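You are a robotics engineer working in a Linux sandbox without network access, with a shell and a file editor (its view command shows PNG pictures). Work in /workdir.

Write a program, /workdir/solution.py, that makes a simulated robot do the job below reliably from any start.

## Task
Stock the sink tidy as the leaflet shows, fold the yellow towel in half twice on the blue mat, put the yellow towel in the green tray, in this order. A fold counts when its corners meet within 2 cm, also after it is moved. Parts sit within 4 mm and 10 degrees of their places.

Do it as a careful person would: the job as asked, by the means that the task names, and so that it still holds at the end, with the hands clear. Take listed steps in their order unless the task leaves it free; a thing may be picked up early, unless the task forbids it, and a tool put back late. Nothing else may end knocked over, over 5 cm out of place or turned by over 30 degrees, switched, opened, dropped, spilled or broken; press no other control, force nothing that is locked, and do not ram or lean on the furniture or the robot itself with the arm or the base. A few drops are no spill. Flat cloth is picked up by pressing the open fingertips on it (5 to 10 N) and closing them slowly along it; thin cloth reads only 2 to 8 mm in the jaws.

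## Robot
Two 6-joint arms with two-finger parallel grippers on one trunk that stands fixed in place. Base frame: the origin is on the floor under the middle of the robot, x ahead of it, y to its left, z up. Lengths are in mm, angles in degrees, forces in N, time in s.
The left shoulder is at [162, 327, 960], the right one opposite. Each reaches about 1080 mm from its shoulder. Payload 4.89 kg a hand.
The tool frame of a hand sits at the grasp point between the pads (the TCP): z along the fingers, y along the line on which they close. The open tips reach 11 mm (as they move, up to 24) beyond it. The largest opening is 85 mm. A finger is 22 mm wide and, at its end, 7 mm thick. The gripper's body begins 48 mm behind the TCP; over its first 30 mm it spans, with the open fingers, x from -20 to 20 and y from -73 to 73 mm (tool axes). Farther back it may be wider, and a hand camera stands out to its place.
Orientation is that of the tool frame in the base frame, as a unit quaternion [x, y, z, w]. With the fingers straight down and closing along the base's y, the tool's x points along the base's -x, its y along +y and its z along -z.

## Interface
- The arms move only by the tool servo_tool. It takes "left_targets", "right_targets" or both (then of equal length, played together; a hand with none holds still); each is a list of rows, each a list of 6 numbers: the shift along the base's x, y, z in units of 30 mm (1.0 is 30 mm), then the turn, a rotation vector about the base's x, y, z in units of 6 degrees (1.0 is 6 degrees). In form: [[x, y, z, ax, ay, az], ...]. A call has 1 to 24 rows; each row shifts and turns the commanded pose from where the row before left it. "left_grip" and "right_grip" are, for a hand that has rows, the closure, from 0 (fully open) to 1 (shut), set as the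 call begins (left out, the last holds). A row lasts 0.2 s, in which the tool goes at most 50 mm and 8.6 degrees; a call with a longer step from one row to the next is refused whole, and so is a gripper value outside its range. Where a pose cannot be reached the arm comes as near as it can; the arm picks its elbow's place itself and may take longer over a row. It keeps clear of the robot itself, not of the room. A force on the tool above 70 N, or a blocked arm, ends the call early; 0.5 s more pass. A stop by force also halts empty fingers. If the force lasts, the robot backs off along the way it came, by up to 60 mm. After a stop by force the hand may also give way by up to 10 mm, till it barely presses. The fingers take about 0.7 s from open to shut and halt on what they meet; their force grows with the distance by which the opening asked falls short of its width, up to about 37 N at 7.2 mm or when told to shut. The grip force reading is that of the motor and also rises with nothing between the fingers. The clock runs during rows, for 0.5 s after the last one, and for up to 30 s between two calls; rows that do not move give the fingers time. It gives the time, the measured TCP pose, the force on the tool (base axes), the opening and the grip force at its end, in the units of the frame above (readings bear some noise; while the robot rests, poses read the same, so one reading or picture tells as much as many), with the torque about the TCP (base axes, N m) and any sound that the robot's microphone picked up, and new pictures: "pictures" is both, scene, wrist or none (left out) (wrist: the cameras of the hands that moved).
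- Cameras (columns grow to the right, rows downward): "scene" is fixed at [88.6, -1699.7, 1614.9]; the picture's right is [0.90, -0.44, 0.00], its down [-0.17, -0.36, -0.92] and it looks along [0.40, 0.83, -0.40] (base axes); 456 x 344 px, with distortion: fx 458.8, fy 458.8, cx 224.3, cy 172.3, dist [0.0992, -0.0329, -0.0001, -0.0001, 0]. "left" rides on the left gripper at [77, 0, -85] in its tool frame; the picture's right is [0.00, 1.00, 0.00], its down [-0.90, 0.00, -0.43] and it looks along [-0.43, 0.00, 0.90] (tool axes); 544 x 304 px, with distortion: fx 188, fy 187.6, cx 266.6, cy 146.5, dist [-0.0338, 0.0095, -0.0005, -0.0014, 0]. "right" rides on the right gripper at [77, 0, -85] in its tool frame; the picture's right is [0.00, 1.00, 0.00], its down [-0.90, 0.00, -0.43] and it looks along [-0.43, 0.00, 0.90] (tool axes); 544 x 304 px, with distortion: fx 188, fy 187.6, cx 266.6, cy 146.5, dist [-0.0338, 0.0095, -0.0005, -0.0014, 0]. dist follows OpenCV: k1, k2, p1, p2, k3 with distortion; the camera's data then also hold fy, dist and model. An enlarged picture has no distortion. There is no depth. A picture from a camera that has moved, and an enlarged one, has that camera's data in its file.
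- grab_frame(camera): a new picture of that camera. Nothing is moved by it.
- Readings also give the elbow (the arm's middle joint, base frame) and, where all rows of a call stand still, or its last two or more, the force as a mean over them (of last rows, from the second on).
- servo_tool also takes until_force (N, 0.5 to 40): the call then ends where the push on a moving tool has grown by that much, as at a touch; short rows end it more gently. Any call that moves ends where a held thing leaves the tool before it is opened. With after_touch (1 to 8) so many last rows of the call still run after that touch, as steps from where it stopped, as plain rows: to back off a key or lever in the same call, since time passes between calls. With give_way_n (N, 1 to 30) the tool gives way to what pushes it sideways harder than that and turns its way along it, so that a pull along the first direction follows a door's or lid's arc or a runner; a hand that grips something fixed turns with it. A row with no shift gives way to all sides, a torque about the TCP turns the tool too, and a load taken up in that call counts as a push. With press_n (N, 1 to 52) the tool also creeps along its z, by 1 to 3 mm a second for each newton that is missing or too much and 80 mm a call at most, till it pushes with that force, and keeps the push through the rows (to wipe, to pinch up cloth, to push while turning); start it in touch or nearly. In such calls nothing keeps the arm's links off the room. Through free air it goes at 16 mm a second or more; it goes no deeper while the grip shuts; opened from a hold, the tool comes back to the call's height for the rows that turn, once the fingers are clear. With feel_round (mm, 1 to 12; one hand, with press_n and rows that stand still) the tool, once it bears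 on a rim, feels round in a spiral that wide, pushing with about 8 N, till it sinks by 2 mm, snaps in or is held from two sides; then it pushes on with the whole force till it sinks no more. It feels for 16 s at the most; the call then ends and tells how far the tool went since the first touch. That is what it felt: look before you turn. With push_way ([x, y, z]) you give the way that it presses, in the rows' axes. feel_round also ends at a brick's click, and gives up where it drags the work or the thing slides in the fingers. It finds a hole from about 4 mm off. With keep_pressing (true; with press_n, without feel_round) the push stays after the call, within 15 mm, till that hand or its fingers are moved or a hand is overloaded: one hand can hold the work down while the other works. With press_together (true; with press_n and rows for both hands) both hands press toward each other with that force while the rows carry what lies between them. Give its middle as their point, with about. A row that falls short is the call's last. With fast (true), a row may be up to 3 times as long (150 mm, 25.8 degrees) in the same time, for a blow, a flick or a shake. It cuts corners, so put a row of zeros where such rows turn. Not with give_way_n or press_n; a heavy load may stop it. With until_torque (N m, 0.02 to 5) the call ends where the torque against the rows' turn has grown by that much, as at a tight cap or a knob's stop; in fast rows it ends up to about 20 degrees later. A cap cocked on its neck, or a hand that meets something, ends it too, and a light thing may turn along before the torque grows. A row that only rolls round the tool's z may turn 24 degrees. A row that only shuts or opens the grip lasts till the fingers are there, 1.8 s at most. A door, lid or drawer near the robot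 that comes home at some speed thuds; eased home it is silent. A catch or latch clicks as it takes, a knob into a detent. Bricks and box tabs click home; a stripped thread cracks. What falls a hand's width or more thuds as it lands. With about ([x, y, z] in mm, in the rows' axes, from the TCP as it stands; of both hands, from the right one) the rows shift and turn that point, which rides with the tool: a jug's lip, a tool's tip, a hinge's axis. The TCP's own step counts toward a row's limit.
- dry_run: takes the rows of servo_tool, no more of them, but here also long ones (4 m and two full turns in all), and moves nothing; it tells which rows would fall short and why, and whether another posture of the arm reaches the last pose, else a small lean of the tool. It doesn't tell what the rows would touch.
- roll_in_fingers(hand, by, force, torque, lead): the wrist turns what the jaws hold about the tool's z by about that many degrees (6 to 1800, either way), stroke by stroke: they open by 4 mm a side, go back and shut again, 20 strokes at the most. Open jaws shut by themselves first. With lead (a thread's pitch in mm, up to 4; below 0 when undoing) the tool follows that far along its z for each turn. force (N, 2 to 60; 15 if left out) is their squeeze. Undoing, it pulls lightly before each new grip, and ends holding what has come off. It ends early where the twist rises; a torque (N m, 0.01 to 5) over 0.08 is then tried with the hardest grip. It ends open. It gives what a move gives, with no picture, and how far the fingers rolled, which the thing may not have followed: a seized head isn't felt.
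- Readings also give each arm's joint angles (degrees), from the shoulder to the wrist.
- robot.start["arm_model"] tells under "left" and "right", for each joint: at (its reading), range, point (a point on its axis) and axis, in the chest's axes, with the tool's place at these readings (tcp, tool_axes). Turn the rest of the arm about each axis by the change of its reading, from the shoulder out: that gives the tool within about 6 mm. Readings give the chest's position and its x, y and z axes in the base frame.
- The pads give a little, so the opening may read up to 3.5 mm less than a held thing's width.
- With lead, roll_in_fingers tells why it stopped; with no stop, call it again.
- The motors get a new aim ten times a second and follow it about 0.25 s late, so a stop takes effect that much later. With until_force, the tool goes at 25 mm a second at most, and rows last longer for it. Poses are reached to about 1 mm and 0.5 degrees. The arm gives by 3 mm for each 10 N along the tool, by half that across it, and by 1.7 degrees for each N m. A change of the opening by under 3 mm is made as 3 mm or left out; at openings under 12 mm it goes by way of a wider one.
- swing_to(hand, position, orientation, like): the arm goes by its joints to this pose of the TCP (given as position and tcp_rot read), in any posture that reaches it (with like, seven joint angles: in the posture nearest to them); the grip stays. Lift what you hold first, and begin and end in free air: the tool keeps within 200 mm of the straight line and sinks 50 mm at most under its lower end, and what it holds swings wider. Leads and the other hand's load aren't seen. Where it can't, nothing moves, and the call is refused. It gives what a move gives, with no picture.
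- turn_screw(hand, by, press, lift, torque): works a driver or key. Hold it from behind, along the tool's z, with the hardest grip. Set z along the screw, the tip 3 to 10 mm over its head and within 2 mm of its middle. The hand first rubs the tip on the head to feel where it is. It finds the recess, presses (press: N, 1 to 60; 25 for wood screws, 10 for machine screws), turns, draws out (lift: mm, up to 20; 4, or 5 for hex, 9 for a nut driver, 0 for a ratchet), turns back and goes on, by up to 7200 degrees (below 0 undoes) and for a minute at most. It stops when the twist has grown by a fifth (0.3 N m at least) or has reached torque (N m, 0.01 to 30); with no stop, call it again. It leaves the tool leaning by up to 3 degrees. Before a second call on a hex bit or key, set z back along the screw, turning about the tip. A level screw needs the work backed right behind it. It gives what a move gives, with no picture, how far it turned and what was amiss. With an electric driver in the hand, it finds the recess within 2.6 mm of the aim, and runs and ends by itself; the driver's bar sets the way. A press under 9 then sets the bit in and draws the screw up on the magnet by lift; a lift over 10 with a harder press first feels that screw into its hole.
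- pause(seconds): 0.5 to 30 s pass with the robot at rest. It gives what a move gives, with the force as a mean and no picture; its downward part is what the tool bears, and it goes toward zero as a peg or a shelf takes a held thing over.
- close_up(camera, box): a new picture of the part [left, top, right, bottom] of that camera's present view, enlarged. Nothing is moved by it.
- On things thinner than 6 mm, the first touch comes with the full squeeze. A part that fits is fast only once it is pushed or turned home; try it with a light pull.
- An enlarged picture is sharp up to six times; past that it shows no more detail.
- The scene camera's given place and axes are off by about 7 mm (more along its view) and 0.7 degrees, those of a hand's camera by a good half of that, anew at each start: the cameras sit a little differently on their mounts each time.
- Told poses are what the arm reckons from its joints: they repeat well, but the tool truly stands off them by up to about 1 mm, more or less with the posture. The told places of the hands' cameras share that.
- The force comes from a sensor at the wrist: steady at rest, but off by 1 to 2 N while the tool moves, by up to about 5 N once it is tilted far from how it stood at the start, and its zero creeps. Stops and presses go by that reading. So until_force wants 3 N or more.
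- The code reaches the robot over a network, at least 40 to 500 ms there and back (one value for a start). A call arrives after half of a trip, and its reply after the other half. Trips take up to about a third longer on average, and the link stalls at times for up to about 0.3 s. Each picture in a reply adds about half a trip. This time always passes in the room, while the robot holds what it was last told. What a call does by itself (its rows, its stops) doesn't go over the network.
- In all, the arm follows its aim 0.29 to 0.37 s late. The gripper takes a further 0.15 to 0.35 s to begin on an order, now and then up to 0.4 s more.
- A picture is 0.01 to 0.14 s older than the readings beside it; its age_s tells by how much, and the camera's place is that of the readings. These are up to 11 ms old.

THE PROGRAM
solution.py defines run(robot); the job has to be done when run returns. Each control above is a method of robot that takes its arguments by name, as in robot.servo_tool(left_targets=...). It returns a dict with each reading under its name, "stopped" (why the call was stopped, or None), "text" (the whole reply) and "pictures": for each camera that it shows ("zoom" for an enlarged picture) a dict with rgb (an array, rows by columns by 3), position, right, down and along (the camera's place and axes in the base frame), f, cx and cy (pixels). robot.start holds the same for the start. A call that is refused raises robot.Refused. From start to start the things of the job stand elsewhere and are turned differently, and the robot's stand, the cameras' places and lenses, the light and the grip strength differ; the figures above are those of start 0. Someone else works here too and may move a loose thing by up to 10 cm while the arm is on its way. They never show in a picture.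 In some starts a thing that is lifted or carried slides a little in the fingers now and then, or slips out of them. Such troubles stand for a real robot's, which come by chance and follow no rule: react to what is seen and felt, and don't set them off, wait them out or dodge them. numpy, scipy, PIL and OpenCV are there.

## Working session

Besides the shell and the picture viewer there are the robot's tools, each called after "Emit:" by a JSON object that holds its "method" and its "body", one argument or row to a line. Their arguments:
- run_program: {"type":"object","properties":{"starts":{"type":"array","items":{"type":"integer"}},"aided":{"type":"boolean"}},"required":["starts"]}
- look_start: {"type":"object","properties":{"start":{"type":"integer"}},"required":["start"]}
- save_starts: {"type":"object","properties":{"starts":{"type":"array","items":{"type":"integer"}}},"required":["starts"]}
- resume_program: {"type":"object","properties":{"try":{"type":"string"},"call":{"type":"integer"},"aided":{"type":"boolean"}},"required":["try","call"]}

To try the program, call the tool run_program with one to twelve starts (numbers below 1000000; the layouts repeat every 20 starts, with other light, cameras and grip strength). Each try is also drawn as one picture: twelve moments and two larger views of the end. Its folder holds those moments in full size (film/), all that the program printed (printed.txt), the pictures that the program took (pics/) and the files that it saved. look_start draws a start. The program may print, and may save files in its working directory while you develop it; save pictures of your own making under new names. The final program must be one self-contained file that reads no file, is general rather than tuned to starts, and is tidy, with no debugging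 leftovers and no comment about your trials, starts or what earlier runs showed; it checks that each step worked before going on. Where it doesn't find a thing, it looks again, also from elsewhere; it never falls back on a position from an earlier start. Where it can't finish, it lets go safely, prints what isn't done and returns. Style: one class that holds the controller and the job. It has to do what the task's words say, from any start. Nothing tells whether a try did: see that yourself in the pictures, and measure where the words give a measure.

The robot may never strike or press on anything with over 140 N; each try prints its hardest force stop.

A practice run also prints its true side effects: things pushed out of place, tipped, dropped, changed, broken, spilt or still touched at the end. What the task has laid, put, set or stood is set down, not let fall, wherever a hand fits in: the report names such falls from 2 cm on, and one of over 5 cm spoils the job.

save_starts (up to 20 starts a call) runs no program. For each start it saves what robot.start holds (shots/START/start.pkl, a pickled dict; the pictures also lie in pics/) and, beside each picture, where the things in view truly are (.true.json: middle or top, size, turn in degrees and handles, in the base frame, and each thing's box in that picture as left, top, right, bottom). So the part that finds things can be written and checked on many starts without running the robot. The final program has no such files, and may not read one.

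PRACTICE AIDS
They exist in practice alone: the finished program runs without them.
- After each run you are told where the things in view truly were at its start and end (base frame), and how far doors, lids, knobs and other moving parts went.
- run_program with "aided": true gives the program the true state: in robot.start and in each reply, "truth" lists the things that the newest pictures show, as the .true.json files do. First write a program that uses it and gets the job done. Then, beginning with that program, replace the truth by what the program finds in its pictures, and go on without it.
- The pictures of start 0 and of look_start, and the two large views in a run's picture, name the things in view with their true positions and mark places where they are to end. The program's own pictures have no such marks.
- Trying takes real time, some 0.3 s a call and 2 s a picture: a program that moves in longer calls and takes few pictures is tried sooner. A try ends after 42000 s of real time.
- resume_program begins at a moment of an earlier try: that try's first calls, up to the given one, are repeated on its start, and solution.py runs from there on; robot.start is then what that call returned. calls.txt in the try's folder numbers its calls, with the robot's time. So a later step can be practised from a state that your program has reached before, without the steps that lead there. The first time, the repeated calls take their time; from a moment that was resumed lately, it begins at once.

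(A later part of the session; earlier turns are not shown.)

Emit:
{"method": "run_program", "body": {
  "starts": [385,386,389,395,402,404,410,412,414,416,417,418],
  "aided": true
}}

```text
start 385: the program ran to its end; ended at 365 s after 197 calls; force stops 0; side effects: none; picture: runs/067_start385/film.png
truly, at the start (base frame, mm): white sink tidy middle [838.0, 20.0, 762.0], turned -87.0 degrees; small dish soap bottle middle [960.0, 118.0, 808.0], turned -87.0 degrees; wooden palm brush middle [882.0, 114.0, 775.0], turned 93.0 degrees; black sink stopper middle [808.0, 110.0, 760.0], turned 93.0 degrees; blue scouring block middle [747.0, 107.0, 765.0], turned -87.0 degrees; pink soap bar middle [692.0, 104.0, 764.0], turned -87.0 degrees; yellow towel middle [837.0, -277.0, 760.0], its own corners [[784.0, -205.0, 743.0], [948.0, -194.0, 742.0], [913.0, -283.0, 767.0], [742.0, -361.0, 741.0]], 25% lying open; blue mat top [860.0, -265.0, 740.0], turned -90.0 degrees; linen tray top [819.0, -536.0, 744.0], turned -114.0 degrees; green tray middle [819.0, -536.0, 754.0], turned -114.0 degrees
truly, at the end (base frame, mm): white sink tidy middle [838.0, 20.0, 762.0], turned -87.0 degrees; small dish soap bottle middle [948.0, 26.0, 815.0], turned -87.0 degrees; wooden palm brush middle [885.0, 22.0, 782.0], turned 94.0 degrees; black sink stopper middle [826.0, 20.0, 767.0], turned 93.0 degrees; blue scouring block middle [774.0, 16.0, 772.0], turned -88.0 degrees; pink soap bar middle [723.0, 15.0, 771.0], turned -87.0 degrees; yellow towel middle [823.0, -538.0, 748.0], its own corners [[704.0, -555.0, 753.0], [712.0, -562.0, 745.0], [703.0, -561.0, 746.0], [706.0, -562.0, 754.0]], 27% lying open; blue mat top [860.0, -265.0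, 740.0], turned -90.0 degrees; linen tray top [819.0, -536.0, 744.0], turned -114.0 degrees; green tray middle [819.0, -536.0, 754.0], turned -114.0 degrees; steel spring middle [685.0, -845.0, 748.0], turned 90.0 degrees

start 386: the program ran to its end; ended at 346 s after 197 calls; force stops 0; side effects: none; picture: runs/067_start386/film.png
truly, at the start (base frame, mm): white sink tidy middle [424.0, 12.0, 762.0], turned 9.0 degrees; small dish soap bottle middle [313.0, 123.0, 808.0], turned 9.0 degrees; wooden palm brush middle [325.0, 46.0, 775.0], turned -171.0 degrees; black sink stopper middle [337.0, -27.0, 760.0], turned -171.0 degrees; blue scouring block middle [347.0, -88.0, 765.0], turned 9.0 degrees; pink soap bar middle [355.0, -142.0, 764.0], turned 9.0 degrees; yellow towel middle [728.0, -13.0, 760.0], its own corners [[655.0, -66.0, 743.0], [645.0, 98.0, 742.0], [733.0, 63.0, 767.0], [812.0, -109.0, 741.0]], 25% lying open; blue mat top [715.0, 10.0, 740.0], turned 0.0 degrees; linen tray top [966.0, -46.0, 744.0], turned -3.0 degrees; sink tidy leaflet middle [457.0, 329.0, 873.0], turned -5.0 degrees; small brown tray middle [375.0, 3.0, 746.0], turned 9.0 degrees
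truly, at the end (base frame, mm): white sink tidy middle [424.0, 12.0, 762.0], turned 9.0 degrees; small dish soap bottle middle [408.0, 121.0, 815.0], turned 9.0 degrees; wooden palm brush middle [417.0, 58.0, 782.0], turned -171.0 degrees; black sink stopper middle [426.0, -1.0, 767.0], turned -171.0 degrees; blue scouring block middle [434.0, -51.0, 772.0], turned 9.0 degrees; pink soap bar middle [442.0, -102.0, 771.0], turned 8.0 degrees; yellow towel middle [971.0, -29.0, 748.0], its own corners [[1011.0, -137.0, 752.0], [1016.0, -145.0, 746.0], [1019.0, -144.0, 746.0], [1018.0, -138.0, 752.0]], 27% lying open; blue mat top [715.0, 10.0, 740.0], turned 0.0 degrees; linen tray top [967.0, -48.0, 744.0], turned -3.0 degrees; green tray middle [967.0, -48.0, 754.0], turned -3.0 degrees; sink tidy leaflet middle [457.0, 329.0, 873.0], turned -5.0 degrees

start 389: the program ran to its end; ended at 505 s after 276 calls; force stops 0; side effects: none; picture: runs/067_start389/film.png
truly, at the start (base frame, mm): white sink tidy middle [825.0, 176.0, 762.0], turned -85.0 degrees; small dish soap bottle middle [942.0, 280.0, 808.0], turned -85.0 degrees; wooden palm brush middle [865.0, 272.0, 775.0], turned 95.0 degrees; black sink stopper middle [791.0, 265.0, 760.0], turned 95.0 degrees; blue scouring block middle [729.0, 259.0, 765.0], turned -85.0 degrees; pink soap bar middle [674.0, 254.0, 764.0], turned -85.0 degrees; yellow towel middle [837.0, -128.0, 760.0], its own corners [[784.0, -55.0, 743.0], [948.0, -45.0, 742.0], [913.0, -133.0, 767.0], [741.0, -212.0, 741.0]], 25% lying open; linen tray top [814.0, -485.0, 744.0], turned -88.0 degrees; small brown tray middle [819.0, 226.0, 746.0], turned -85.0 degrees; green tray middle [814.0, -485.0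, 754.0], turned -88.0 degrees
truly, at the end (base frame, mm): white sink tidy middle [825.0, 176.0, 762.0], turned -85.0 degrees; small dish soap bottle middle [934.0, 186.0, 815.0], turned -85.0 degrees; wooden palm brush middle [872.0, 179.0, 782.0], turned 95.0 degrees; black sink stopper middle [814.0, 175.0, 767.0], turned 95.0 degrees; blue scouring block middle [761.0, 171.0, 772.0], turned -85.0 degrees; pink soap bar middle [711.0, 164.0, 771.0], turned -85.0 degrees; yellow towel middle [821.0, -480.0, 748.0], its own corners [[732.0, -543.0, 750.0], [731.0, -561.0, 745.0], [731.0, -562.0, 747.0], [736.0, -546.0, 759.0]], 27% lying open; blue mat top [860.0, -115.0, 740.0], turned -90.0 degrees; linen tray top [814.0, -485.0, 744.0], turned -88.0 degrees; green tray middle [814.0, -485.0, 754.0], turned -88.0 degrees; white stem middle [840.0, -720.0, 773.0], turned 90.0 degrees; new seal middle [760.0, -720.0, 754.0], turned 90.0 degrees; steel spring middle [685.0, -695.0, 748.0], turned 90.0 degrees; brown seal middle [670.0, -755.0, 754.0], turned 90.0 degrees; black ribbed bonnet middle [675.0, -825.0, 769.0], turned 90.0 degrees; spigot leaflet middle [1079.0, -800.0, 873.0], turned -90.0 degrees
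truly, parts that move: brown pizza box lid flap turns from 90 (shut) to 0 (open) degrees: 0 at the start, 0 to 0 on the way, 0 at the end; brown pizza box left lid wing turns from 90 (shut) to 0 (open) degrees: 0 at the start, 0 to 0 on the way, 0 at the end; brown pizza box lid turns from 90 (shut) to 0 (open) degrees: 0 at the start, 0 to 0 on the way, 0 at the end; brown pizza box right lid wing turns from 90 (shut) to 0 (open) degrees: 0 at the start, 0 to 0 on the way, 0 at the end
Trying again: the brush does not go into its socket.

start 395: the program ran to its end; ended at 459 s after 205 calls; force stops 0; side effects: none; picture: runs/067_start395/film.png
truly, at the start (base frame, mm): white sink tidy middle [804.0, 208.0, 762.0], turned -97.0 degrees; small dish soap bottle middle [941.0, 284.0, 808.0], turned -97.0 degrees; wooden palm brush middle [864.0, 294.0, 775.0], turned 83.0 degrees; black sink stopper middle [790.0, 303.0, 760.0], turned 83.0 degrees; blue scouring block middle [729.0, 310.0, 765.0], turned -97.0 degrees; pink soap bar middle [674.0, 317.0, 764.0], turned -97.0 degrees; yellow towel middle [837.0, -77.0, 760.0], its own corners [[784.0, -5.0, 743.0], [948.0, 5.0, 742.0], [917.0, -87.0, 762.0], [742.0, -161.0, 741.0]], 25% lying open; linen tray top [882.0, -304.0, 744.0], turned -114.0 degrees; small brown tray middle [809.0, 258.0, 746.0], turned -97.0 degrees
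truly, at the end (base frame, mm): white sink tidy middle [804.0, 208.0, 762.0], turned -97.0 degrees; small dish soap bottle middle [913.0, 195.0, 815.0], turned -97.0 degrees; wooden palm brush middle [850.0, 202.0, 782.0], turned 83.0 degrees; black sink stopper middle [792.0, 210.0, 767.0], turned 83.0 degrees; blue scouring block middle [741.0, 217.0, 772.0], turned -97.0 degrees; pink soap bar middle [690.0, 221.0, 771.0], turned -97.0 degrees; yellow towel middle [673.0, -94.0, 745.0], its own corners [[592.0, -183.0, 753.0], [599.0, -180.0, 741.0], [597.0, -183.0, 742.0], [605.0, -190.0, 758.0]], 27% lying open; blue mat top [860.0, -65.0, 740.0], turned -90.0 degrees; linen tray top [882.0, -306.0, 744.0], turned -113.0 degrees; green tray middle [882.0, -306.0, 754.0], turned -113.0 degrees; small brown tray middle [809.0, 258.0, 746.0], turned -97.0 degrees
truly, parts that move: brown pizza box left lid wing turns from 90 (shut) to 0 (open) degrees: 0 at the start, 0 to 0 on the way, 0 at the end; brown pizza box lid flap turns from 90 (shut) to 0 (open) degrees: 0 at the start, 0 to 0 on the way, 0 at the end; brown pizza box lid turns from 90 (shut) to 0 (open) degrees: 0 at the start, 0 to 0 on the way, 0 at the end; brown pizza box right lid wing turns from 90 (shut) to 0 (open) degrees: 0 at the start, 0 to 0 on the way, 0 at the end
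FAIL Trouble("the towel could not be slid to the table's edge")

start 402: the program ran to its end; ended at 639 s after 294 calls; force stops 0; side effects: none; picture: runs/067_start402/film.png
truly, at the start (base frame, mm): white sink tidy middle [844.0, 131.0, 762.0], turned -101.0 degrees; small dish soap bottle middle [986.0, 198.0, 808.0], turned -101.0 degrees; wooden palm brush middle [910.0, 212.0, 775.0], turned 79.0 degrees; black sink stopper middle [837.0, 226.0, 760.0], turned 79.0 degrees; blue scouring block middle [776.0, 238.0, 765.0], turned -101.0 degrees; pink soap bar middle [722.0, 248.0, 764.0], turned -101.0 degrees; yellow towel middle [837.0, -177.0, 760.0], its own corners [[784.0, -105.0, 743.0], [948.0, -94.0, 742.0], [913.0, -183.0, 767.0], [742.0, -261.0, 741.0]], 25% lying open; linen tray top [798.0, -419.0, 744.0], turned -96.0 degrees; green tray middle [798.0, -419.0, 754.0], turned -96.0 degrees; small brown tray middle [853.0, 180.0, 746.0], turned -101.0 degrees
truly, at the end (base frame, mm): white sink tidy middle [845.0, 131.0, 762.0], turned -101.0 degrees; small dish soap bottle middle [952.0, 111.0, 815.0], turned -100.0 degrees; wooden palm brush middle [890.0, 123.0, 782.0], turned 79.0 degrees; black sink stopper middle [833.0, 133.0, 767.0], turned 79.0 degrees; blue scouring block middle [782.0, 144.0, 772.0], turned -101.0 degrees; pink soap bar middle [730.0, 153.0, 771.0], turned -100.0 degrees; yellow towel middle [674.0, -191.0, 746.0], its own corners [[571.0, -254.0, 737.0], [572.0, -253.0, 735.0], [631.0, -261.0, 744.0], [658.0, -202.0, 743.0]], 25% lying open; blue mat top [860.0, -165.0, 740.0], turned -90.0 degrees; linen tray top [798.0, -419.0, 744.0], turned -96.0 degrees; green tray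 middle [798.0, -419.0, 754.0], turned -96.0 degrees
truly, parts that move: brown pizza box lid flap turns from 90 (shut) to 0 (open) degrees: 0 at the start, 0 to 0 on the way, 0 at the end; brown pizza box left lid wing turns from 90 (shut) to 0 (open) degrees: 0 at the start, 0 to 0 on the way, 0 at the end; brown pizza box lid turns from 90 (shut) to 0 (open) degrees: 0 at the start, 0 to 0 on the way, 0 at the end; brown pizza box right lid wing turns from 90 (shut) to 0 (open) degrees: 0 at the start, 0 to 0 on the way, 0 at the end
Trying again: the block was not gripped.
Trying again: the block was not gripped.
FAIL Trouble("the towel's four corners were not gripped")

start 404: the program ran to its end; ended at 499 s after 294 calls; force stops 0; side effects: kit towel is still touched; picture: runs/067_start404/film.png
truly, at the start (base frame, mm): white sink tidy middle [815.0, 54.0, 762.0], turned -89.0 degrees; small dish soap bottle middle [940.0, 148.0, 808.0], turned -89.0 degrees; wooden palm brush middle [862.0, 147.0, 775.0], turned 91.0 degrees; black sink stopper middle [788.0, 146.0, 760.0], turned 91.0 degrees; blue scouring block middle [726.0, 145.0, 765.0], turned -89.0 degrees; pink soap bar middle [671.0, 144.0, 764.0], turned -89.0 degrees; yellow towel middle [837.0, -228.0, 760.0], its own corners [[784.0, -155.0, 743.0], [948.0, -145.0, 742.0], [913.0, -233.0, 767.0], [741.0, -312.0, 741.0]], 25% lying open; linen tray top [854.0, -522.0, 744.0], turned -90.0 degrees; small brown tray middle [813.0, 104.0, 746.0], turned -89.0 degrees; green tray middle [854.0, -522.0, 754.0], turned -90.0 degrees
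truly, at the end (base frame, mm): white sink tidy middle [789.0, 138.0, 762.0], turned -89.0 degrees; small dish soap bottle middle [897.0, 138.0, 815.0], turned -89.0 degrees; wooden palm brush middle [835.0, 138.0, 782.0], turned 91.0 degrees; black sink stopper middle [776.0, 137.0, 767.0], turned 92.0 degrees; blue scouring block middle [724.0, 136.0, 772.0], turned -88.0 degrees; pink soap bar middle [684.0, -21.0, 760.0], turned -96.0 degrees; yellow towel middle [892.0, -168.0, 988.0], its own corners [[891.0, -39.0, 1137.0], [895.0, -324.0, 1154.0], [881.0, -301.0, 771.0], [910.0, -23.0, 803.0]], 9% lying open; blue mat top [860.0, -215.0, 740.0], turned -90.0 degrees; linen tray top [854.0, -522.0, 744.0], turned -90.0 degrees; small brown tray middle [809.0, 107.0, 746.0], turned -90.0 degrees
Trying again: the stopper is no longer where it was.
Trying again: the soap does not go into its socket.
Trying again: the soap sat askew.
Trying again: the tidy is no longer where it was.
Trying again: the soap sat askew.
Trying again: the soap slipped out of the fingers.
Trying again: the soap sat askew.
FAIL Trouble('the soap is not in the tidy')
Trying again: a move ended early: fell short.
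FAIL Trouble('a move ended early: fell short')

start 410: the program ran to its end; ended at 342 s after 186 calls; force stops 0; side effects: none; picture: runs/067_start410/film.png
truly, at the start (base frame, mm): white sink tidy middle [835.0, 69.0, 762.0], turned -86.0 degrees; small dish soap bottle middle [956.0, 170.0, 808.0], turned -86.0 degrees; wooden palm brush middle [878.0, 164.0, 775.0], turned 94.0 degrees; black sink stopper middle [804.0, 160.0, 760.0], turned 94.0 degrees; blue scouring block middle [742.0, 155.0, 765.0], turned -86.0 degrees; pink soap bar middle [687.0, 152.0, 764.0], turned -86.0 degrees; yellow towel middle [837.0, -227.0, 760.0], its own corners [[784.0, -155.0, 743.0], [948.0, -144.0, 742.0], [913.0, -233.0, 767.0], [742.0, -311.0, 741.0]], 25% lying open; linen tray top [768.0, -581.0, 744.0], turned -95.0 degrees; green tray middle [768.0, -581.0, 754.0], turned -95.0 degrees
truly, at the end (base frame, mm): white sink tidy middle [835.0, 69.0, 762.0], turned -86.0 degrees; small dish soap bottle middle [944.0, 76.0, 815.0], turned -86.0 degrees; wooden palm brush middle [881.0, 71.0, 782.0], turned 93.0 degrees; black sink stopper middle [824.0, 68.0, 767.0], turned 93.0 degrees; blue scouring block middle [771.0, 65.0, 772.0], turned -86.0 degrees; pink soap bar middle [720.0, 61.0, 771.0], turned -86.0 degrees; yellow towel middle [773.0, -564.0, 748.0], its own corners [[684.0, -629.0, 750.0], [680.0, -632.0, 745.0], [677.0, -636.0, 747.0], [684.0, -636.0, 758.0]], 26% lying open; blue mat top [860.0, -215.0, 740.0], turned -90.0 degrees; linen tray top [768.0, -581.0, 744.0], turned -95.0 degrees; green tray middle [768.0, -581.0, 754.0], turned -95.0 degrees; steel spring middle [685.0, -795.0, 748.0], turned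 90.0 degrees; white stem middle [840.0, -820.0, 773.0], turned 90.0 degrees; new seal middle [760.0, -820.0, 754.0], turned 90.0 degrees; brown seal middle [670.0, -855.0, 754.0], turned 90.0 degrees
truly, parts that move: brown pizza box lid flap turns from 90 (shut) to 0 (open) degrees: 0 at the start, 0 to 0 on the way, 0 at the end; brown pizza box left lid wing turns from 90 (shut) to 0 (open) degrees: 0 at the start, 0 to 0 on the way, 0 at the end; brown pizza box lid turns from 90 (shut) to 0 (open) degrees: 0 at the start, 0 to 0 on the way, 0 at the end; brown pizza box right lid wing turns from 90 (shut) to 0 (open) degrees: 0 at the start, 0 to 0 on the way, 0 at the end

start 412: the program ran to its end; ended at 367 s after 204 calls; force stops 0; side effects: none; picture: runs/067_start412/film.png
truly, at the start (base frame, mm): white sink tidy middle [805.0, 156.0, 762.0], turned -85.0 degrees; small dish soap bottle middle [923.0, 258.0, 808.0], turned -85.0 degrees; wooden palm brush middle [845.0, 252.0, 775.0], turned 95.0 degrees; black sink stopper middle [772.0, 245.0, 760.0], turned 95.0 degrees; blue scouring block middle [710.0, 240.0, 765.0], turned -85.0 degrees; pink soap bar middle [655.0, 235.0, 764.0], turned -85.0 degrees; yellow towel middle [837.0, -127.0, 760.0], its own corners [[784.0, -55.0, 743.0], [948.0, -44.0, 742.0], [913.0, -133.0, 767.0], [742.0, -211.0, 741.0]], 25% lying open; linen tray top [903.0, -398.0, 744.0], turned -106.0 degrees; small brown tray middle [799.0, 205.0, 746.0], turned -85.0 degrees; green tray middle [903.0, -398.0, 754.0], turned -106.0 degrees
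truly, at the end (base frame, mm): white sink tidy middle [805.0, 156.0, 762.0], turned -85.0 degrees; small dish soap bottle middle [913.0, 165.0, 815.0], turned -85.0 degrees; wooden palm brush middle [851.0, 160.0, 782.0], turned 95.0 degrees; black sink stopper middle [793.0, 155.0, 767.0], turned 91.0 degrees; blue scouring block middle [741.0, 150.0, 772.0], turned -84.0 degrees; pink soap bar middle [690.0, 145.0, 771.0], turned -85.0 degrees; yellow towel middle [912.0, -391.0, 748.0], its own corners [[810.0, -438.0, 761.0], [804.0, -443.0, 745.0], [804.0, -445.0, 747.0], [813.0, -441.0, 759.0]], 27% lying open; blue mat top [860.0, -115.0, 740.0], turned -90.0 degrees; linen tray top [903.0, -398.0, 744.0], turned -106.0 degrees; green tray middle [903.0, -398.0, 754.0], turned -106.0 degrees; pizza box leaflet middle [1219.0, -320.0, 873.0], turned -90.0 degrees; white stem middle [840.0, -720.0, 773.0], turned 90.0 degrees; new seal middle [760.0, -720.0, 754.0], turned 90.0 degrees
truly, parts that move: brown pizza box left lid wing turns from 90 (shut) to 0 (open) degrees: 0 at the start, 0 to 0 on the way, 0 at the end; brown pizza box lid flap turns from 90 (shut) to 0 (open) degrees: 0 at the start, 0 to 0 on the way, 0 at the end; brown pizza box lid turns from 90 (shut) to 0 (open) degrees: 0 at the start, 0 to 0 on the way, 0 at the end; brown pizza box right lid wing turns from 90 (shut) to 0 (open) degrees: 0 at the start, 0 to 0 on the way, 0 at the end

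start 414: the program ran to its end; ended at 362 s after 200 calls; force stops 0; side effects: none; picture: runs/067_start414/film.png
truly, at the start (base frame, mm): white sink tidy middle [871.0, 230.0, 762.0], turned -77.0 degrees; small dish soap bottle middle [974.0, 349.0, 808.0], turned -77.0 degrees; wooden palm brush middle [898.0, 331.0, 775.0], turned 103.0 degrees; black sink stopper middle [826.0, 314.0, 760.0], turned 103.0 degrees; blue scouring block middle [765.0, 299.0, 765.0], turned -77.0 degrees; pink soap bar middle [712.0, 287.0, 764.0], turned -77.0 degrees; yellow towel middle [837.0, -78.0, 760.0], its own corners [[784.0, -5.0, 743.0], [948.0, 5.0, 742.0], [913.0, -83.0, 767.0], [741.0, -162.0, 741.0]], 25% lying open; linen tray top [859.0, -405.0, 744.0], turned -85.0 degrees; green tray middle [859.0, -405.0, 754.0], turned -85.0 degrees; small brown tray middle [859.0, 278.0, 746.0], turned -77.0 degrees
truly, at the end (base frame, mm): white sink tidy middle [871.0, 230.0, 762.0], turned -77.0 degrees; small dish soap bottle middle [978.0, 256.0, 815.0], turned -77.0 degrees; wooden palm brush middle [916.0, 241.0, 782.0], turned 103.0 degrees; black sink stopper middle [860.0, 227.0, 767.0], turned 104.0 degrees; blue scouring block middle [808.0, 216.0, 772.0], turned -76.0 degrees; pink soap bar middle [759.0, 203.0, 771.0], turned -76.0 degrees; yellow towel middle [862.0, -392.0, 748.0], its own corners [[772.0, -473.0, 753.0], [781.0, -473.0, 745.0], [776.0, -479.0, 747.0], [774.0, -477.0, 753.0]], 27% lying open; blue mat top [860.0, -65.0, 740.0], turned -90.0 degrees; linen tray top [859.0, -405.0, 744.0], turned -85.0 degrees; green tray middle [859.0, -405.0, 754.0], turned -85.0 degrees; white stem middle [840.0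, -670.0, 773.0], turned 90.0 degrees; new seal middle [760.0, -670.0, 754.0], turned 90.0 degrees; steel spring middle [685.0, -645.0, 748.0], turned 90.0 degrees; pizza box leaflet middle [1219.0, -270.0, 873.0], turned -90.0 degrees

start 416: the program ran to its end; ended at 401 s after 224 calls; force stops 0; side effects: none; picture: runs/067_start416/film.png
truly, at the start (base frame, mm): white sink tidy middle [842.0, 25.0, 762.0], turned -79.0 degrees; small dish soap bottle middle [950.0, 138.0, 808.0], turned -79.0 degrees; wooden palm brush middle [873.0, 124.0, 775.0], turned 101.0 degrees; black sink stopper middle [801.0, 110.0, 760.0], turned 101.0 degrees; blue scouring block middle [740.0, 99.0, 765.0], turned -79.0 degrees; pink soap bar middle [686.0, 89.0, 764.0], turned -79.0 degrees; yellow towel middle [837.0, -277.0, 760.0], its own corners [[784.0, -205.0, 743.0], [948.0, -194.0, 742.0], [913.0, -283.0, 767.0], [742.0, -361.0, 741.0]], 25% lying open; linen tray top [815.0, -530.0, 744.0], turned -87.0 degrees; small brown tray middle [832.0, 74.0, 746.0], turned -79.0 degrees
truly, at the end (base frame, mm): white sink tidy middle [842.0, 25.0, 762.0], turned -79.0 degrees; small dish soap bottle middle [950.0, 44.0, 815.0], turned -79.0 degrees; wooden palm brush middle [887.0, 33.0, 782.0], turned 102.0 degrees; black sink stopper middle [830.0, 22.0, 767.0], turned 100.0 degrees; blue scouring block middle [779.0, 14.0, 772.0], turned -79.0 degrees; pink soap bar middle [729.0, 2.0, 771.0], turned -79.0 degrees; yellow towel middle [830.0, -522.0, 748.0], its own corners [[727.0, -593.0, 750.0], [749.0, -607.0, 745.0], [748.0, -606.0, 748.0], [742.0, -602.0, 755.0]], 28% lying open; blue mat top [860.0, -265.0, 740.0], turned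 -90.0 degrees; linen tray top [815.0, -530.0, 744.0], turned -87.0 degrees; green tray middle [815.0, -530.0, 754.0], turned -87.0 degrees; white stem middle [840.0, -870.0, 773.0], turned 90.0 degrees; new seal middle [760.0, -870.0, 754.0], turned 90.0 degrees
truly, parts that move: brown pizza box lid flap turns from 90 (shut) to 0 (open) degrees: 0 at the start, 0 to 0 on the way, 0 at the end; brown pizza box left lid wing turns from 90 (shut) to 0 (open) degrees: 0 at the start, 0 to 0 on the way, 0 at the end; brown pizza box lid turns from 90 (shut) to 0 (open) degrees: 0 at the start, 0 to 0 on the way, 0 at the end; brown pizza box right lid wing turns from 90 (shut) to 0 (open) degrees: 0 at the start, 0 to 0 on the way, 0 at the end
Trying again: the brush is no longer where it was.

start 417: the program ran to its end; ended at 442 s after 209 calls; force stops 0; side effects: none; picture: runs/067_start417/film.png
truly, at the start (base frame, mm): white sink tidy middle [820.0, 161.0, 762.0], turned -84.0 degrees; small dish soap bottle middle [937.0, 265.0, 808.0], turned -84.0 degrees; wooden palm brush middle [860.0, 258.0, 775.0], turned 96.0 degrees; black sink stopper middle [786.0, 251.0, 760.0], turned 96.0 degrees; blue scouring block middle [724.0, 244.0, 765.0], turned -84.0 degrees; pink soap bar middle [669.0, 239.0, 764.0], turned -84.0 degrees; yellow towel middle [837.0, -128.0, 760.0], its own corners [[784.0, -55.0, 743.0], [948.0, -45.0, 742.0], [913.0, -133.0, 767.0], [741.0, -212.0, 741.0]], 25% lying open; linen tray top [872.0, -385.0, 744.0], turned -85.0 degrees; small brown tray middle [814.0, 211.0, 746.0], turned -84.0 degrees
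truly, at the end (base frame, mm): white sink tidy middle [820.0, 161.0, 762.0], turned -84.0 degrees; small dish soap bottle middle [930.0, 171.0, 815.0], turned -84.0 degrees; wooden palm brush middle [866.0, 165.0, 782.0], turned 96.0 degrees; black sink stopper middle [808.0, 160.0, 767.0], turned 95.0 degrees; blue scouring block middle [757.0, 155.0, 772.0], turned -85.0 degrees; pink soap bar middle [706.0, 150.0, 771.0], turned -85.0 degrees; yellow towel middle [672.0, -172.0, 743.0], its own corners [[583.0, -245.0, 746.0], [586.0, -251.0, 734.0], [585.0, -250.0, 735.0], [585.0, -250.0, 747.0]], 26% lying open; blue mat top [860.0, -115.0, 740.0], turned -90.0 degrees; linen tray top [872.0, -385.0, 744.0], turned -85.0 degrees; green tray middle [872.0, -385.0, 754.0], turned -85.0 degrees; small brown tray middle [814.0, 211.0, 746.0], turned -84.0 degrees
Trying again: the soap is no longer where it was.
FAIL Trouble("the towel could not be slid to the table's edge")

start 418: the program ran to its end; ended at 344 s after 188 calls; force stops 0; side effects: none; picture: runs/067_start418/film.png
truly, at the start (base frame, mm): white sink tidy middle [431.0, -6.0, 762.0], turned 3.0 degrees; small dish soap bottle middle [332.0, 116.0, 808.0], turned 3.0 degrees; wooden palm brush middle [336.0, 38.0, 775.0], turned -177.0 degrees; black sink stopper middle [340.0, -36.0, 760.0], turned -177.0 degrees; blue scouring block middle [343.0, -97.0, 765.0], turned 3.0 degrees; pink soap bar middle [346.0, -152.0, 764.0], turned 3.0 degrees; yellow towel middle [728.0, -13.0, 760.0], its own corners [[655.0, -66.0, 743.0], [645.0, 98.0, 742.0], [733.0, 63.0, 767.0], [812.0, -109.0, 741.0]], 25% lying open; blue mat top [715.0, 10.0, 740.0], turned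 0.0 degrees; linen tray top [1025.0, 1.0, 744.0], turned -13.0 degrees; sink tidy leaflet middle [453.0, 357.0, 873.0], turned -3.0 degrees; pizza box leaflet middle [920.0, 368.0, 873.0], turned 0.0 degrees; small brown tray middle [381.0, -9.0, 746.0], turned 3.0 degrees
truly, at the end (base frame, mm): white sink tidy middle [431.0, -6.0, 762.0], turned 3.0 degrees; small dish soap bottle middle [426.0, 104.0, 815.0], turned 3.0 degrees; wooden palm brush middle [428.0, 40.0, 782.0], turned -177.0 degrees; black sink stopper middle [432.0, -18.0, 767.0], turned -176.0 degrees; blue scouring block middle [435.0, -70.0, 772.0], turned 3.0 degrees; pink soap bar middle [437.0, -122.0, 771.0], turned 2.0 degrees; yellow towel middle [1034.0, 12.0, 747.0], its own corners [[1056.0, -102.0, 753.0], [1061.0, -107.0, 745.0], [1061.0, -109.0, 747.0], [1060.0, -105.0, 753.0]], 27% lying open; blue mat top [715.0, 10.0, 740.0], turned 0.0 degrees; linen tray top [1025.0, 1.0, 744.0], turned -13.0 degrees; green tray middle [1025.0, 1.0, 754.0], turned -13.0 degrees; sink tidy leaflet middle [453.0, 357.0, 873.0], turned -3.0 degrees
```

```bash
cd /workdir; python3 tmp/car.py 067 | grep -E "==|quad|shot" | cut -c1-150; for s in 389 395 402 417 416; do echo == $s; grep -E "QUAD jut|shove" runs/067_start$s/log.txt | grep -v -E "812|81[0-9]," | cut -c1-130; done
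```

```text
== 067_start385
      shot  [(0, [6, 2, -38]), (1, [0, -1, -13]), (2, [4, -1, -32]), (3, [1, 0, -36])] 4.1 [-1, -119, 29]
   quad c1 [94, -324, 4] [214, 156] c2,c3,c0 [[-9, -3, 1], [-5, -2, 9], [-10, 3, 8]] spread 13
== 067_start386
      shot  [(0, [-12, 1, -13]), (1, [-11, -1, -18]), (2, [-17, 0, -18]), (3, [-16, 0, -12])] 4.0 [0, -103, 29]
   quad c1 [86, -315, 5] [219, 154] c2,c3,c0 [[2, -3, 0], [7, 0, 6], [7, 7, 6]] spread 12
== 067_start389
      shot  [(0, [0, 1, -19]), (1, [-8, -2, -27]), (2, [-10, -1, -31]), (3, [-2, 1, -18])] 4.4 [8, -89, 29]
   quad c1 [115, -447, 4] [217, 155] c2,c3,c0 [[0, -1, 2], [6, 15, 14], [2, 18, 5]] spread 21
== 067_start402
      shot  [] 72.3 [-43, -123, 72]
   quad c1 [-36, -126, -3] [203, 151] c2,c3,c0 [[60, -4, 7], [84, 55, 5], [-1, -2, 1]] spread 102
      shot  [] 72.0 [-43, -122, 71]
   quad c1 [-37, -124, 3] [203, 151] c2,c3,c0 [[60, -6, 1], [85, 54, -1], [-2, -3, 3]] spread 104
   quad c1 [-47, -121, -6] [203, 150] c2,c3,c0 [[59, -6, 8], [84, 53, 8], [0, -3, 1]] spread 102
      shot  [] 72.3 [-42, -121, 72]
== 067_start410
      shot  [(0, [5, 0, -9]), (1, [3, -2, -15]), (2, [2, -1, -21]), (3, [1, 2, -4])] 5.0 [3, -106, 29]
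   quad c1 [58, -433, 4] [215, 149] c2,c3,c0 [[-3, -4, 2], [4, -4, 13], [4, 3, 5]] spread 14
== 067_start412
      shot  [(0, [-2, 2, -7]), (1, [0, -1, -19]), (2, [-5, -1, -25]), (3, [-5, 2, -10])] 5.2 [6, -102, 28]
   quad c1 [184, -330, 4] [215, 154] c2,c3,c0 [[0, -2, 2], [9, 3, 14], [5, 6, 16]] spread 18
== 067_start414
      shot  [(0, [7, 1, -29]), (1, [2, -1, -13]), (2, [2, -1, -27]), (3, [3, 0, -30])] 4.4 [3, -105, 29]
   quad c1 [161, -361, 4] [216, 153] c2,c3,c0 [[-6, -5, 2], [-7, -3, 8], [-9, 1, 8]] spread 12
== 067_start416
      shot  [(0, [1, 2, -34]), (1, [-8, 0, -9]), (2, [-10, 0, -16]), (3, [-6, 0, -20])] 3.6 [-7, -127, 30]
   quad c1 [132, -345, 4] [219, 158] c2,c3,c0 [[-1, 1, 3], [-6, 6, 10], [-20, 17, 5]] spread 27
== 067_start418
      shot  [(0, [-20, 2, -18]), (1, [-14, -2, -17]), (2, [-21, 0, -20]), (3, [-23, 1, -18])] 3.8 [6, -105, 30]
   quad c1 [126, -361, 4] [214, 152] c2,c3,c0 [[-2, -1, 2], [1, 2, 8], [3, 7, 8]] spread 11
== 389
QUAD jut_out [[154, 189, 2], [208, -105, 1], [-50, 151, 11], [3, -143, 2]]
QUAD jut_out [[188, 43, 3], [212, -104, 2], [-21, 9, 2], [3, -140, 5]]
  mv shove 459.6 {'r': [802, -181, 738, 90, -6, 0]} [('r', [49, 112])] ap 437 err [0.3] gap [27.5, 70.4] 
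  mv shove 463.0 {'r': [739, -202, 738, 90, -6, 0]} [('r', [49, 118])] ap 437 err [1.4] gap [27.5, 70.7] 
  mv shove 464.7 {'r': [743, -202, 808, 90, -6, 0]} [('r', [47, 171])] ap 435 err [1.5] gap [27.5, 70.4] 
QUAD jut_out [[172, 24, 5], [165, -129, 7], [-41, 26, 3], [-42, -125, 5]]
== 395
QUAD jut_out [[155, 180, 1], [211, -112, 1], [-46, 140, 7], [7, -152, 3]]
QUAD jut_out [[180, 29, 4], [218, -117, 11], [-28, -21, 2], [13, -176, 13]]
  mv shove 401.3 {'r': [809, -124, 738, 90, -6, 0]} [('r', [14, 87])] ap 428 err [0.3] gap [28.4, 70.3] 
  mv shove 404.9 {'r': [741, -113, 738, 90, -6, 0]} [('r', [14, 92])] ap 419 err [3.0] gap [28.4, 71.3] 
  mv shove 407.0 {'r': [745, -113, 808, 90, -6, 0]} [('r', [33, 140])] ap 418 err [2.0] gap [28.4, 70.3] 
QUAD jut_out [[140, 35, 3], [173, -114, 11], [-68, -11, 5], [-29, -168, 13]]
  mv shove 415.2 {'r': [764, -122, 738, 90, -6, 0]} [('r', [15, 130])] ap 422 err [0.8] gap [28.4, 70.3] 
  mv shove 417.9 {'r': [741, -115, 738, 90, -6, 0]} [('r', [15, 134])] ap 420 err [2.5] gap [28.4, 71.3] 
  mv shove 419.9 {'r': [745, -115, 808, 90, -6, 0]} [('r', [30, 141])] ap 418 err [2.5] gap [28.4, 70.3] 
QUAD jut_out [[139, 35, 5], [173, -114, 10], [-68, -11, 4], [-30, -168, 13]]
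  mv shove 428.1 {'r': [764, -122, 738, 90, -6, 0]} [('r', [16, 130])] ap 422 err [0.6] gap [28.4, 70.3] 
  mv shove 430.7 {'r': [741, -115, 738, 90, -6, 0]} [('r', [16, 132])] ap 420 err [2.9] gap [28.4, 71.0] 
  mv shove 432.7 {'r': [745, -115, 808, 90, -6, 0]} [('r', [30, 141])] ap 418 err [2.6] gap [28.4, 70.3] 
QUAD jut_out [[139, 34, 7], [174, -114, 10], [-68, -11, 4], [-29, -168, 12]]
  mv shove 440.9 {'r': [765, -122, 738, 90, -6, 0]} [('r', [15, 128])] ap 422 err [0.5] gap [28.4, 70.3] 
  mv shove 443.6 {'r': [741, -115, 738, 90, -6, 0]} [('r', [15, 133])] ap 420 err [2.7] gap [28.4, 71.3] 
  mv shove 445.6 {'r': [745, -115, 808, 90, -6, 0]} [('r', [31, 140])] ap 418 err [2.7] gap [28.4, 70.3] 
QUAD jut_out [[139, 35, 4], [173, -114, 10], [-68, -12, 4], [-30, -168, 13]]
  mv shove 453.6 {'r': [764, -121, 738, 90, -6, 0]} [('r', [16, 128])] ap 422 err [0.9] gap [28.4, 70.3] 
  mv shove 456.3 {'r': [741, -115, 738, 90, -6, 0]} [('r', [16, 133])] ap 420 err [3.1] gap [28.4, 71.3] 
  mv shove 458.3 {'r': [745, -115, 808, 90, -6, 0]} [('r', [30, 140])] ap 418 err [2.9] gap [28.4, 70.3] 
== 402
QUAD jut_out [[152, 179, 2], [193, -116, 2], [-47, 149, 2], [-5, -148, 11]]
QUAD jut_out [[152, 179, 2], [192, -116, 2], [-47, 149, 6], [-5, -148, 11]]
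QUAD jut_out [[152, 179, 2], [192, -116, 2], [-47, 149, 7], [-5, -148, 11]]
QUAD jut_out [[175, 24, 5], [198, -125, 5], [-27, -7, 4], [-4, -153, 3]]
  mv shove 533.2 {'r': [787, -219, 738, -90, -6, 0]} [('r', [49, 138])] ap 444 err [0.5] gap [27.5, 70.1] 
  mv shove 536.3 {'r': [740, -231, 738, -90, -6, 0]} [('r', [49, 143])] ap 444 err [2.7] gap [27.5, 70.7] 
  mv shove 538.3 {'r': [744, -231, 808, -90, -6, 0]} [('r', [46, 179])] ap 441 err [2.0] gap [27.5, 70.1] 
QUAD jut_out [[164, 14, 3], [164, -137, 5], [-39, 13, 10], [-37, -134, 4]]
QUAD jut_out [[164, 15, 3], [164, -136, 4], [-39, 14, 9], [-38, -130, 6]]
QUAD jut_out [[164, 15, 3], [163, -136, 4], [-39, 14, 9], [-41, -129, 5]]
  mv shove 605.3 {'r': [759, -209, 738, -90, -6, 0]} [('r', [49, 163])] ap 439 err [0.3] gap [27.5, 70.1] 
  mv shove 607.8 {'r': [730, -214, 738, -90, -6, 0]} [('r', [48, 166])] ap 439 err [2.4] gap [27.5, 70.4] 
  mv shove 609.8 {'r': [734, -214, 808, -90, -6, 0]} [('r', [46, 184])] ap 436 err [1.7] gap [27.5, 70.1] 
QUAD jut_out [[158, 11, 7], [154, -139, 5], [-45, 19, 8], [-47, -127, 9]]
== 417
QUAD jut_out [[165, 205, 2], [210, -91, 2], [-36, 175, 4], [4, -119, 2]]
QUAD jut_out [[170, 58, 3], [219, -84, 2], [-28, -11, 3], [20, -155, 7]]
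  mv shove 388.6 {'r': [804, -172, 738, 90, -6, 0]} [('r', [49, 109])] ap 436 err [0.4] gap [28.1, 70.5] 
  mv shove 392.1 {'r': [738, -198, 738, 90, -6, 0]} [('r', [49, 113])] ap 436 err [1.8] gap [28.1, 70.7] 
  mv shove 393.9 {'r': [742, -198, 808, 90, -6, 0]} [('r', [47, 171])] ap 434 err [1.3] gap [28.1, 70.5] 
QUAD jut_out [[153, 40, 2], [173, -110, 4], [-50, 10, 10], [-30, -140, 4]]
  mv shove 401.4 {'r': [762, -186, 738, 90, -6, 0]} [('r', [49, 152])] ap 434 err [0.6] gap [28.1, 70.5] 
  mv shove 403.9 {'r': [738, -193, 738, 90, -6, 0]} [('r', [49, 156])] ap 435 err [2.0] gap [28.1, 70.7] 
  mv shove 405.7 {'r': [742, -193, 808, 90, -6, 0]} [('r', [47, 170])] ap 433 err [1.7] gap [28.1, 70.5] 
QUAD jut_out [[152, 38, 2], [171, -113, 3], [-50, 10, 12], [-31, -140, 4]]
  mv shove 413.2 {'r': [761, -187, 738, 90, -6, 0]} [('r', [49, 153])] ap 434 err [0.6] gap [28.1, 70.5] 
  mv shove 415.5 {'r': [738, -193, 738, 90, -6, 0]} [('r', [49, 160])] ap 435 err [2.2] gap [28.1, 70.7] 
  mv shove 417.4 {'r': [742, -194, 808, 90, -6, 0]} [('r', [47, 170])] ap 433 err [2.2] gap [28.1, 70.5] 
QUAD jut_out [[153, 39, 2], [170, -112, 3], [-50, 11, 11], [-31, -140, 4]]
  mv shove 424.9 {'r': [760, -187, 738, 90, -6, 0]} [('r', [49, 154])] ap 434 err [1.2] gap [28.1, 70.5] 
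  mv shove 427.2 {'r': [738, -193, 738, 90, -6, 0]} [('r', [49, 161])] ap 435 err [2.3] gap [28.1, 70.7] 
  mv shove 429.1 {'r': [742, -193, 808, 90, -6, 0]} [('r', [47, 170])] ap 433 err [2.4] gap [28.1, 70.5] 
QUAD jut_out [[153, 38, 2], [169, -113, 2], [-49, 11, 11], [-32, -140, 4]]
  mv shove 436.5 {'r': [759, -187, 738, 90, -6, 0]} [('r', [49, 156])] ap 434 err [1.1] gap [28.1, 70.5] 
  mv shove 438.8 {'r': [738, -192, 738, 90, -6, 0]} [('r', [49, 159])] ap 435 err [2.6] gap [28.1, 70.7] 
  mv shove 440.7 {'r': [742, -192, 808, 90, -6, 0]} [('r', [47, 170])] ap 433 err [2.5] gap [28.1, 70.5] 
== 416
QUAD jut_out [[154, 182, 2], [209, -111, 1], [-48, 143, 8], [9, -148, 2]]
QUAD jut_out [[162, 33, 4], [217, -109, 9], [-35, -42, 3], [24, -187, 5]]
  mv shove 331.5 {'r': [804, -347, 738, 90, -6, 0]} [('r', [49, 145])] ap 458 err [0.5] gap [28.0, 70.4] 
  mv shove 334.7 {'r': [739, -338, 738, 90, -6, 0]} [('r', [49, 149])] ap 457 err [2.6] gap [28.0, 70.8] 
  mv shove 336.3 {'r': [743, -338, 808, 90, -6, 0]} [('r', [47, 199])] ap 456 err [1.9] gap [28.0, 70.4] 
QUAD jut_out [[117, 38, 4], [170, -106, 9], [-67, -36, 24], [-21, -181, 4]]
  mv shove 342.2 {'r': [757, -337, 738, 90, -6, 0]} [('r', [49, 189])] ap 456 err [0.5] gap [28.0, 70.4] 
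  mv shove 344.2 {'r': [737, -345, 738, 90, -6, 0]} [('r', [48, 195])] ap 457 err [2.3] gap [28.0, 70.8] 
  mv shove 345.7 {'r': [741, -345, 808, 90, -6, 0]} [('r', [47, 202])] ap 457 err [2.0] gap [28.0, 70.4] 
QUAD jut_out [[116, 36, 5], [165, -110, 8], [-66, -31, 26], [-26, -178, 4]]
  mv shove 351.6 {'r': [754, -341, 738, 90, -6, 0]} [('r', [49, 193])] ap 457 err [0.9] gap [28.0, 70.4] 
  mv shove 353.6 {'r': [734, -349, 738, 90, -6, 0]} [('r', [49, 199])] ap 458 err [2.6] gap [28.0, 70.8] 
  mv shove 355.2 {'r': [738, -349, 808, 90, -6, 0]} [('r', [47, 206])] ap 457 err [2.3] gap [28.0, 70.4] 
QUAD jut_out [[115, 35, 3], [161, -112, 7], [-56, -21, 22], [-28, -176, 7]]
  mv shove 361.2 {'r': [750, -344, 738, 90, -6, 0]} [('r', [49, 197])] ap 457 err [0.7] gap [28.0, 70.4] 
  mv shove 363.2 {'r': [730, -352, 738, 90, -6, 0]} [('r', [49, 203])] ap 458 err [2.8] gap [28.0, 70.8] 
  mv shove 364.7 {'r': [734, -352, 808, 90, -6, 0]} [('r', [47, 210])] ap 457 err [2.0] gap [28.0, 70.4] 
QUAD jut_out [[114, 33, 4], [155, -116, 8], [-45, -13, 16], [-28, -171, 8]]
```

```bash
cd /workdir; for s in 395 417 416 402 389; do ls runs/067_start$s | grep -E "find_quad|scoop|fold_tw" | tr '\n' ' '; echo; done; grep -E "SHEET find_quad" runs/067_start{395,417,416,402}/log.txt | cut -c9-130
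```

```text
033_find_quadr.pkl 038_find_quadr.pkl 039_scoop.png 040_fold_twicer.pkl 041_find_quadr.pkl 042_find_quadr.pkl 043_find_quadr.pkl 044_find_quadr.pkl 045_find_quadr.pkl 
035_find_quadr.pkl 040_find_quadr.pkl 041_scoop.png 042_fold_twicer.pkl 043_find_quadr.pkl 044_find_quadr.pkl 045_find_quadr.pkl 046_find_quadr.pkl 047_find_quadr.pkl 
036_find_quadr.pkl 041_find_quadr.pkl 042_scoop.png 043_fold_twicer.pkl 044_find_quadr.pkl 045_find_quadr.pkl 046_find_quadr.pkl 047_find_quadr.pkl 048_find_quadr.pkl 050_scoop.png 053_find_quadr.pkl 
039_find_quadr.pkl 045_find_quadr.pkl 046_scoop.png 048_find_quadr.pkl 049_scoop.png 051_find_quadr.pkl 052_scoop.png 053_fold_twicer.pkl 055_find_quadr.pkl 057_find_quadr.pkl 060_scoop.png 062_find_quadr.pkl 065_scoop.png 067_find_quadr.pkl 069_find_quadr.pkl 072_scoop.png 
036_find_quadr.pkl 041_find_quadr.pkl 042_scoop.png 043_fold_twicer.pkl 044_find_quadr.pkl 045_find_quadr.pkl 047_scoop.png 050_find_quadr.pkl 
_start395/log.txt:SHEET find_quad [[76, 139, 11], [86, -143, 3], [249, -180, 0], [262, 106, 14]] 0.58 d12,d03 167 189 spre
_start395/log.txt:SHEET find_quad [[-45, 146, -7], [8, -146, 3], [8, -149, 5], [-44, 134, -4]] 0.52 d12,d03 4 12 spread 30
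_start395/log.txt:SHEET find_quad [[15, -162, 12], [22, -159, 0], [20, -162, 1], [28, -169, 17]] 0.27 d12,d03 4 16 spread 
_start395/log.txt:SHEET find_quad [[-28, -153, 12], [-21, -150, 0], [-23, -153, 1], [-15, -160, 17]] 0.27 d12,d03 4 16 spr
_start395/log.txt:SHEET find_quad [[-28, -153, 12], [-21, -150, 0], [-23, -153, 1], [-15, -160, 17]] 0.27 d12,d03 4 16 spr
_start395/log.txt:SHEET find_quad [[-28, -153, 12], [-21, -150, 0], [-23, -153, 1], [-15, -160, 17]] 0.27 d12,d03 4 16 spr
_start395/log.txt:SHEET find_quad [[-28, -153, 12], [-21, -150, 0], [-23, -153, 1], [-15, -160, 17]] 0.27 d12,d03 4 16 spr
_start417/log.txt:SHEET find_quad [[76, 150, 9], [91, -143, 5], [236, -163, 0], [236, 117, 15]] 0.57 d12,d03 147 164 sprea
_start417/log.txt:SHEET find_quad [[-39, 173, -1], [7, -119, 4], [5, -118, 8], [-29, 159, 24]] 0.51 d12,d03 5 30 spread 29
_start417/log.txt:SHEET find_quad [[22, -144, 10], [23, -151, 0], [21, -149, 1], [27, -150, 12]] 0.27 d12,d03 3 8 spread 1
_start417/log.txt:SHEET find_quad [[-30, -129, 7], [-29, -136, -3], [-30, -135, -2], [-28, -135, 11]] 0.26 d12,d03 2 7 spr
_start417/log.txt:SHEET find_quad [[-32, -129, 6], [-30, -136, -5], [-32, -134, -5], [-31, -135, 9]] 0.26 d12,d03 3 7 spre
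_start417/log.txt:SHEET find_quad [[-33, -129, 5], [-30, -136, -5], [-32, -134, -5], [-31, -134, 8]] 0.26 d12,d03 3 6 spre
_start417/log.txt:SHEET find_quad [[-34, -129, 5], [-31, -135, -6], [-32, -134, -6], [-32, -134, 7]] 0.26 d12,d03 1 6 spre
_start416/log.txt:SHEET find_quad [[119, 134, 2], [85, -143, 9], [260, -158, 0], [244, 130, 12]] 0.53 d12,d03 176 125 spre
_start416/log.txt:SHEET find_quad [[-44, 146, -6], [8, -145, 5], [24, -142, 22], [-42, 129, -4]] 0.51 d12,d03 24 17 spread
_start416/log.txt:SHEET find_quad [[27, -181, 15], [24, -176, 0], [24, -179, 2], [28, -179, 12]] 0.27 d12,d03 4 4 spread 1
_start416/log.txt:SHEET find_quad [[-20, -177, 13], [-20, -171, 0], [-21, -174, 1], [-18, -175, 10]] 0.26 d12,d03 3 4 spre
_start416/log.txt:SHEET find_quad [[-28, -175, 10], [-26, -169, -3], [-27, -172, -2], [-26, -173, 8]] 0.25 d12,d03 3 3 spr
_start416/log.txt:SHEET find_quad [[-33, -173, 4], [-29, -168, -8], [-30, -171, -7], [-32, -171, 3]] 0.25 d12,d03 3 2 spre
_start416/log.txt:SHEET find_quad [[-39, -170, -5], [-29, -165, -16], [-30, -168, -16], [-37, -169, -5]] 0.24 d12,d03 3 2 
_start416/log.txt:SHEET find_quad [[110, -331, 9], [132, -345, 4], [131, -344, 7], [125, -340, 14]] 0.28 d12,d03 3 18 spre
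_start402/log.txt:SHEET find_quad [[82, 139, 17], [94, -144, 2], [248, -171, 0], [247, 114, 13]] 0.56 d12,d03 156 167 spre
_start402/log.txt:SHEET find_quad [[-49, 147, -6], [-6, -142, 9], [47, -138, 3], [4, 140, 21]] 0.5 d12,d03 53 60 spread 30
_start402/log.txt:SHEET find_quad [[-47, 145, -10], [-6, -142, 9], [47, -138, 3], [8, 142, 20]] 0.5 d12,d03 53 63 spread 2
_start402/log.txt:SHEET find_quad [[-46, 144, -12], [-6, -142, 9], [47, -138, 3], [8, 142, 20]] 0.5 d12,d03 53 63 spread 2
_start402/log.txt:SHEET find_quad [[-2, -151, 6], [-4, -145, 2], [55, -139, 3], [73, -76, 2]] 0.26 d12,d03 59 106 spread 1
_start402/log.txt:SHEET find_quad [[-37, -133, 0], [-37, -128, -2], [22, -130, 3], [48, -71, 2]] 0.26 d12,d03 59 105 sprea
_start402/log.txt:SHEET find_quad [[-37, -128, -2], [-36, -126, -3], [24, -130, 4], [48, -71, 2]] 0.26 d12,d03 61 102 spre
_start402/log.txt:SHEET find_quad [[-39, -127, 6], [-37, -124, 3], [23, -130, 4], [48, -71, 2]] 0.26 d12,d03 60 104 spread
_start402/log.txt:SHEET find_quad [[-47, -124, -5], [-47, -121, -6], [12, -129, 2], [39, -70, 2]] 0.25 d12,d03 60 102 spre
```

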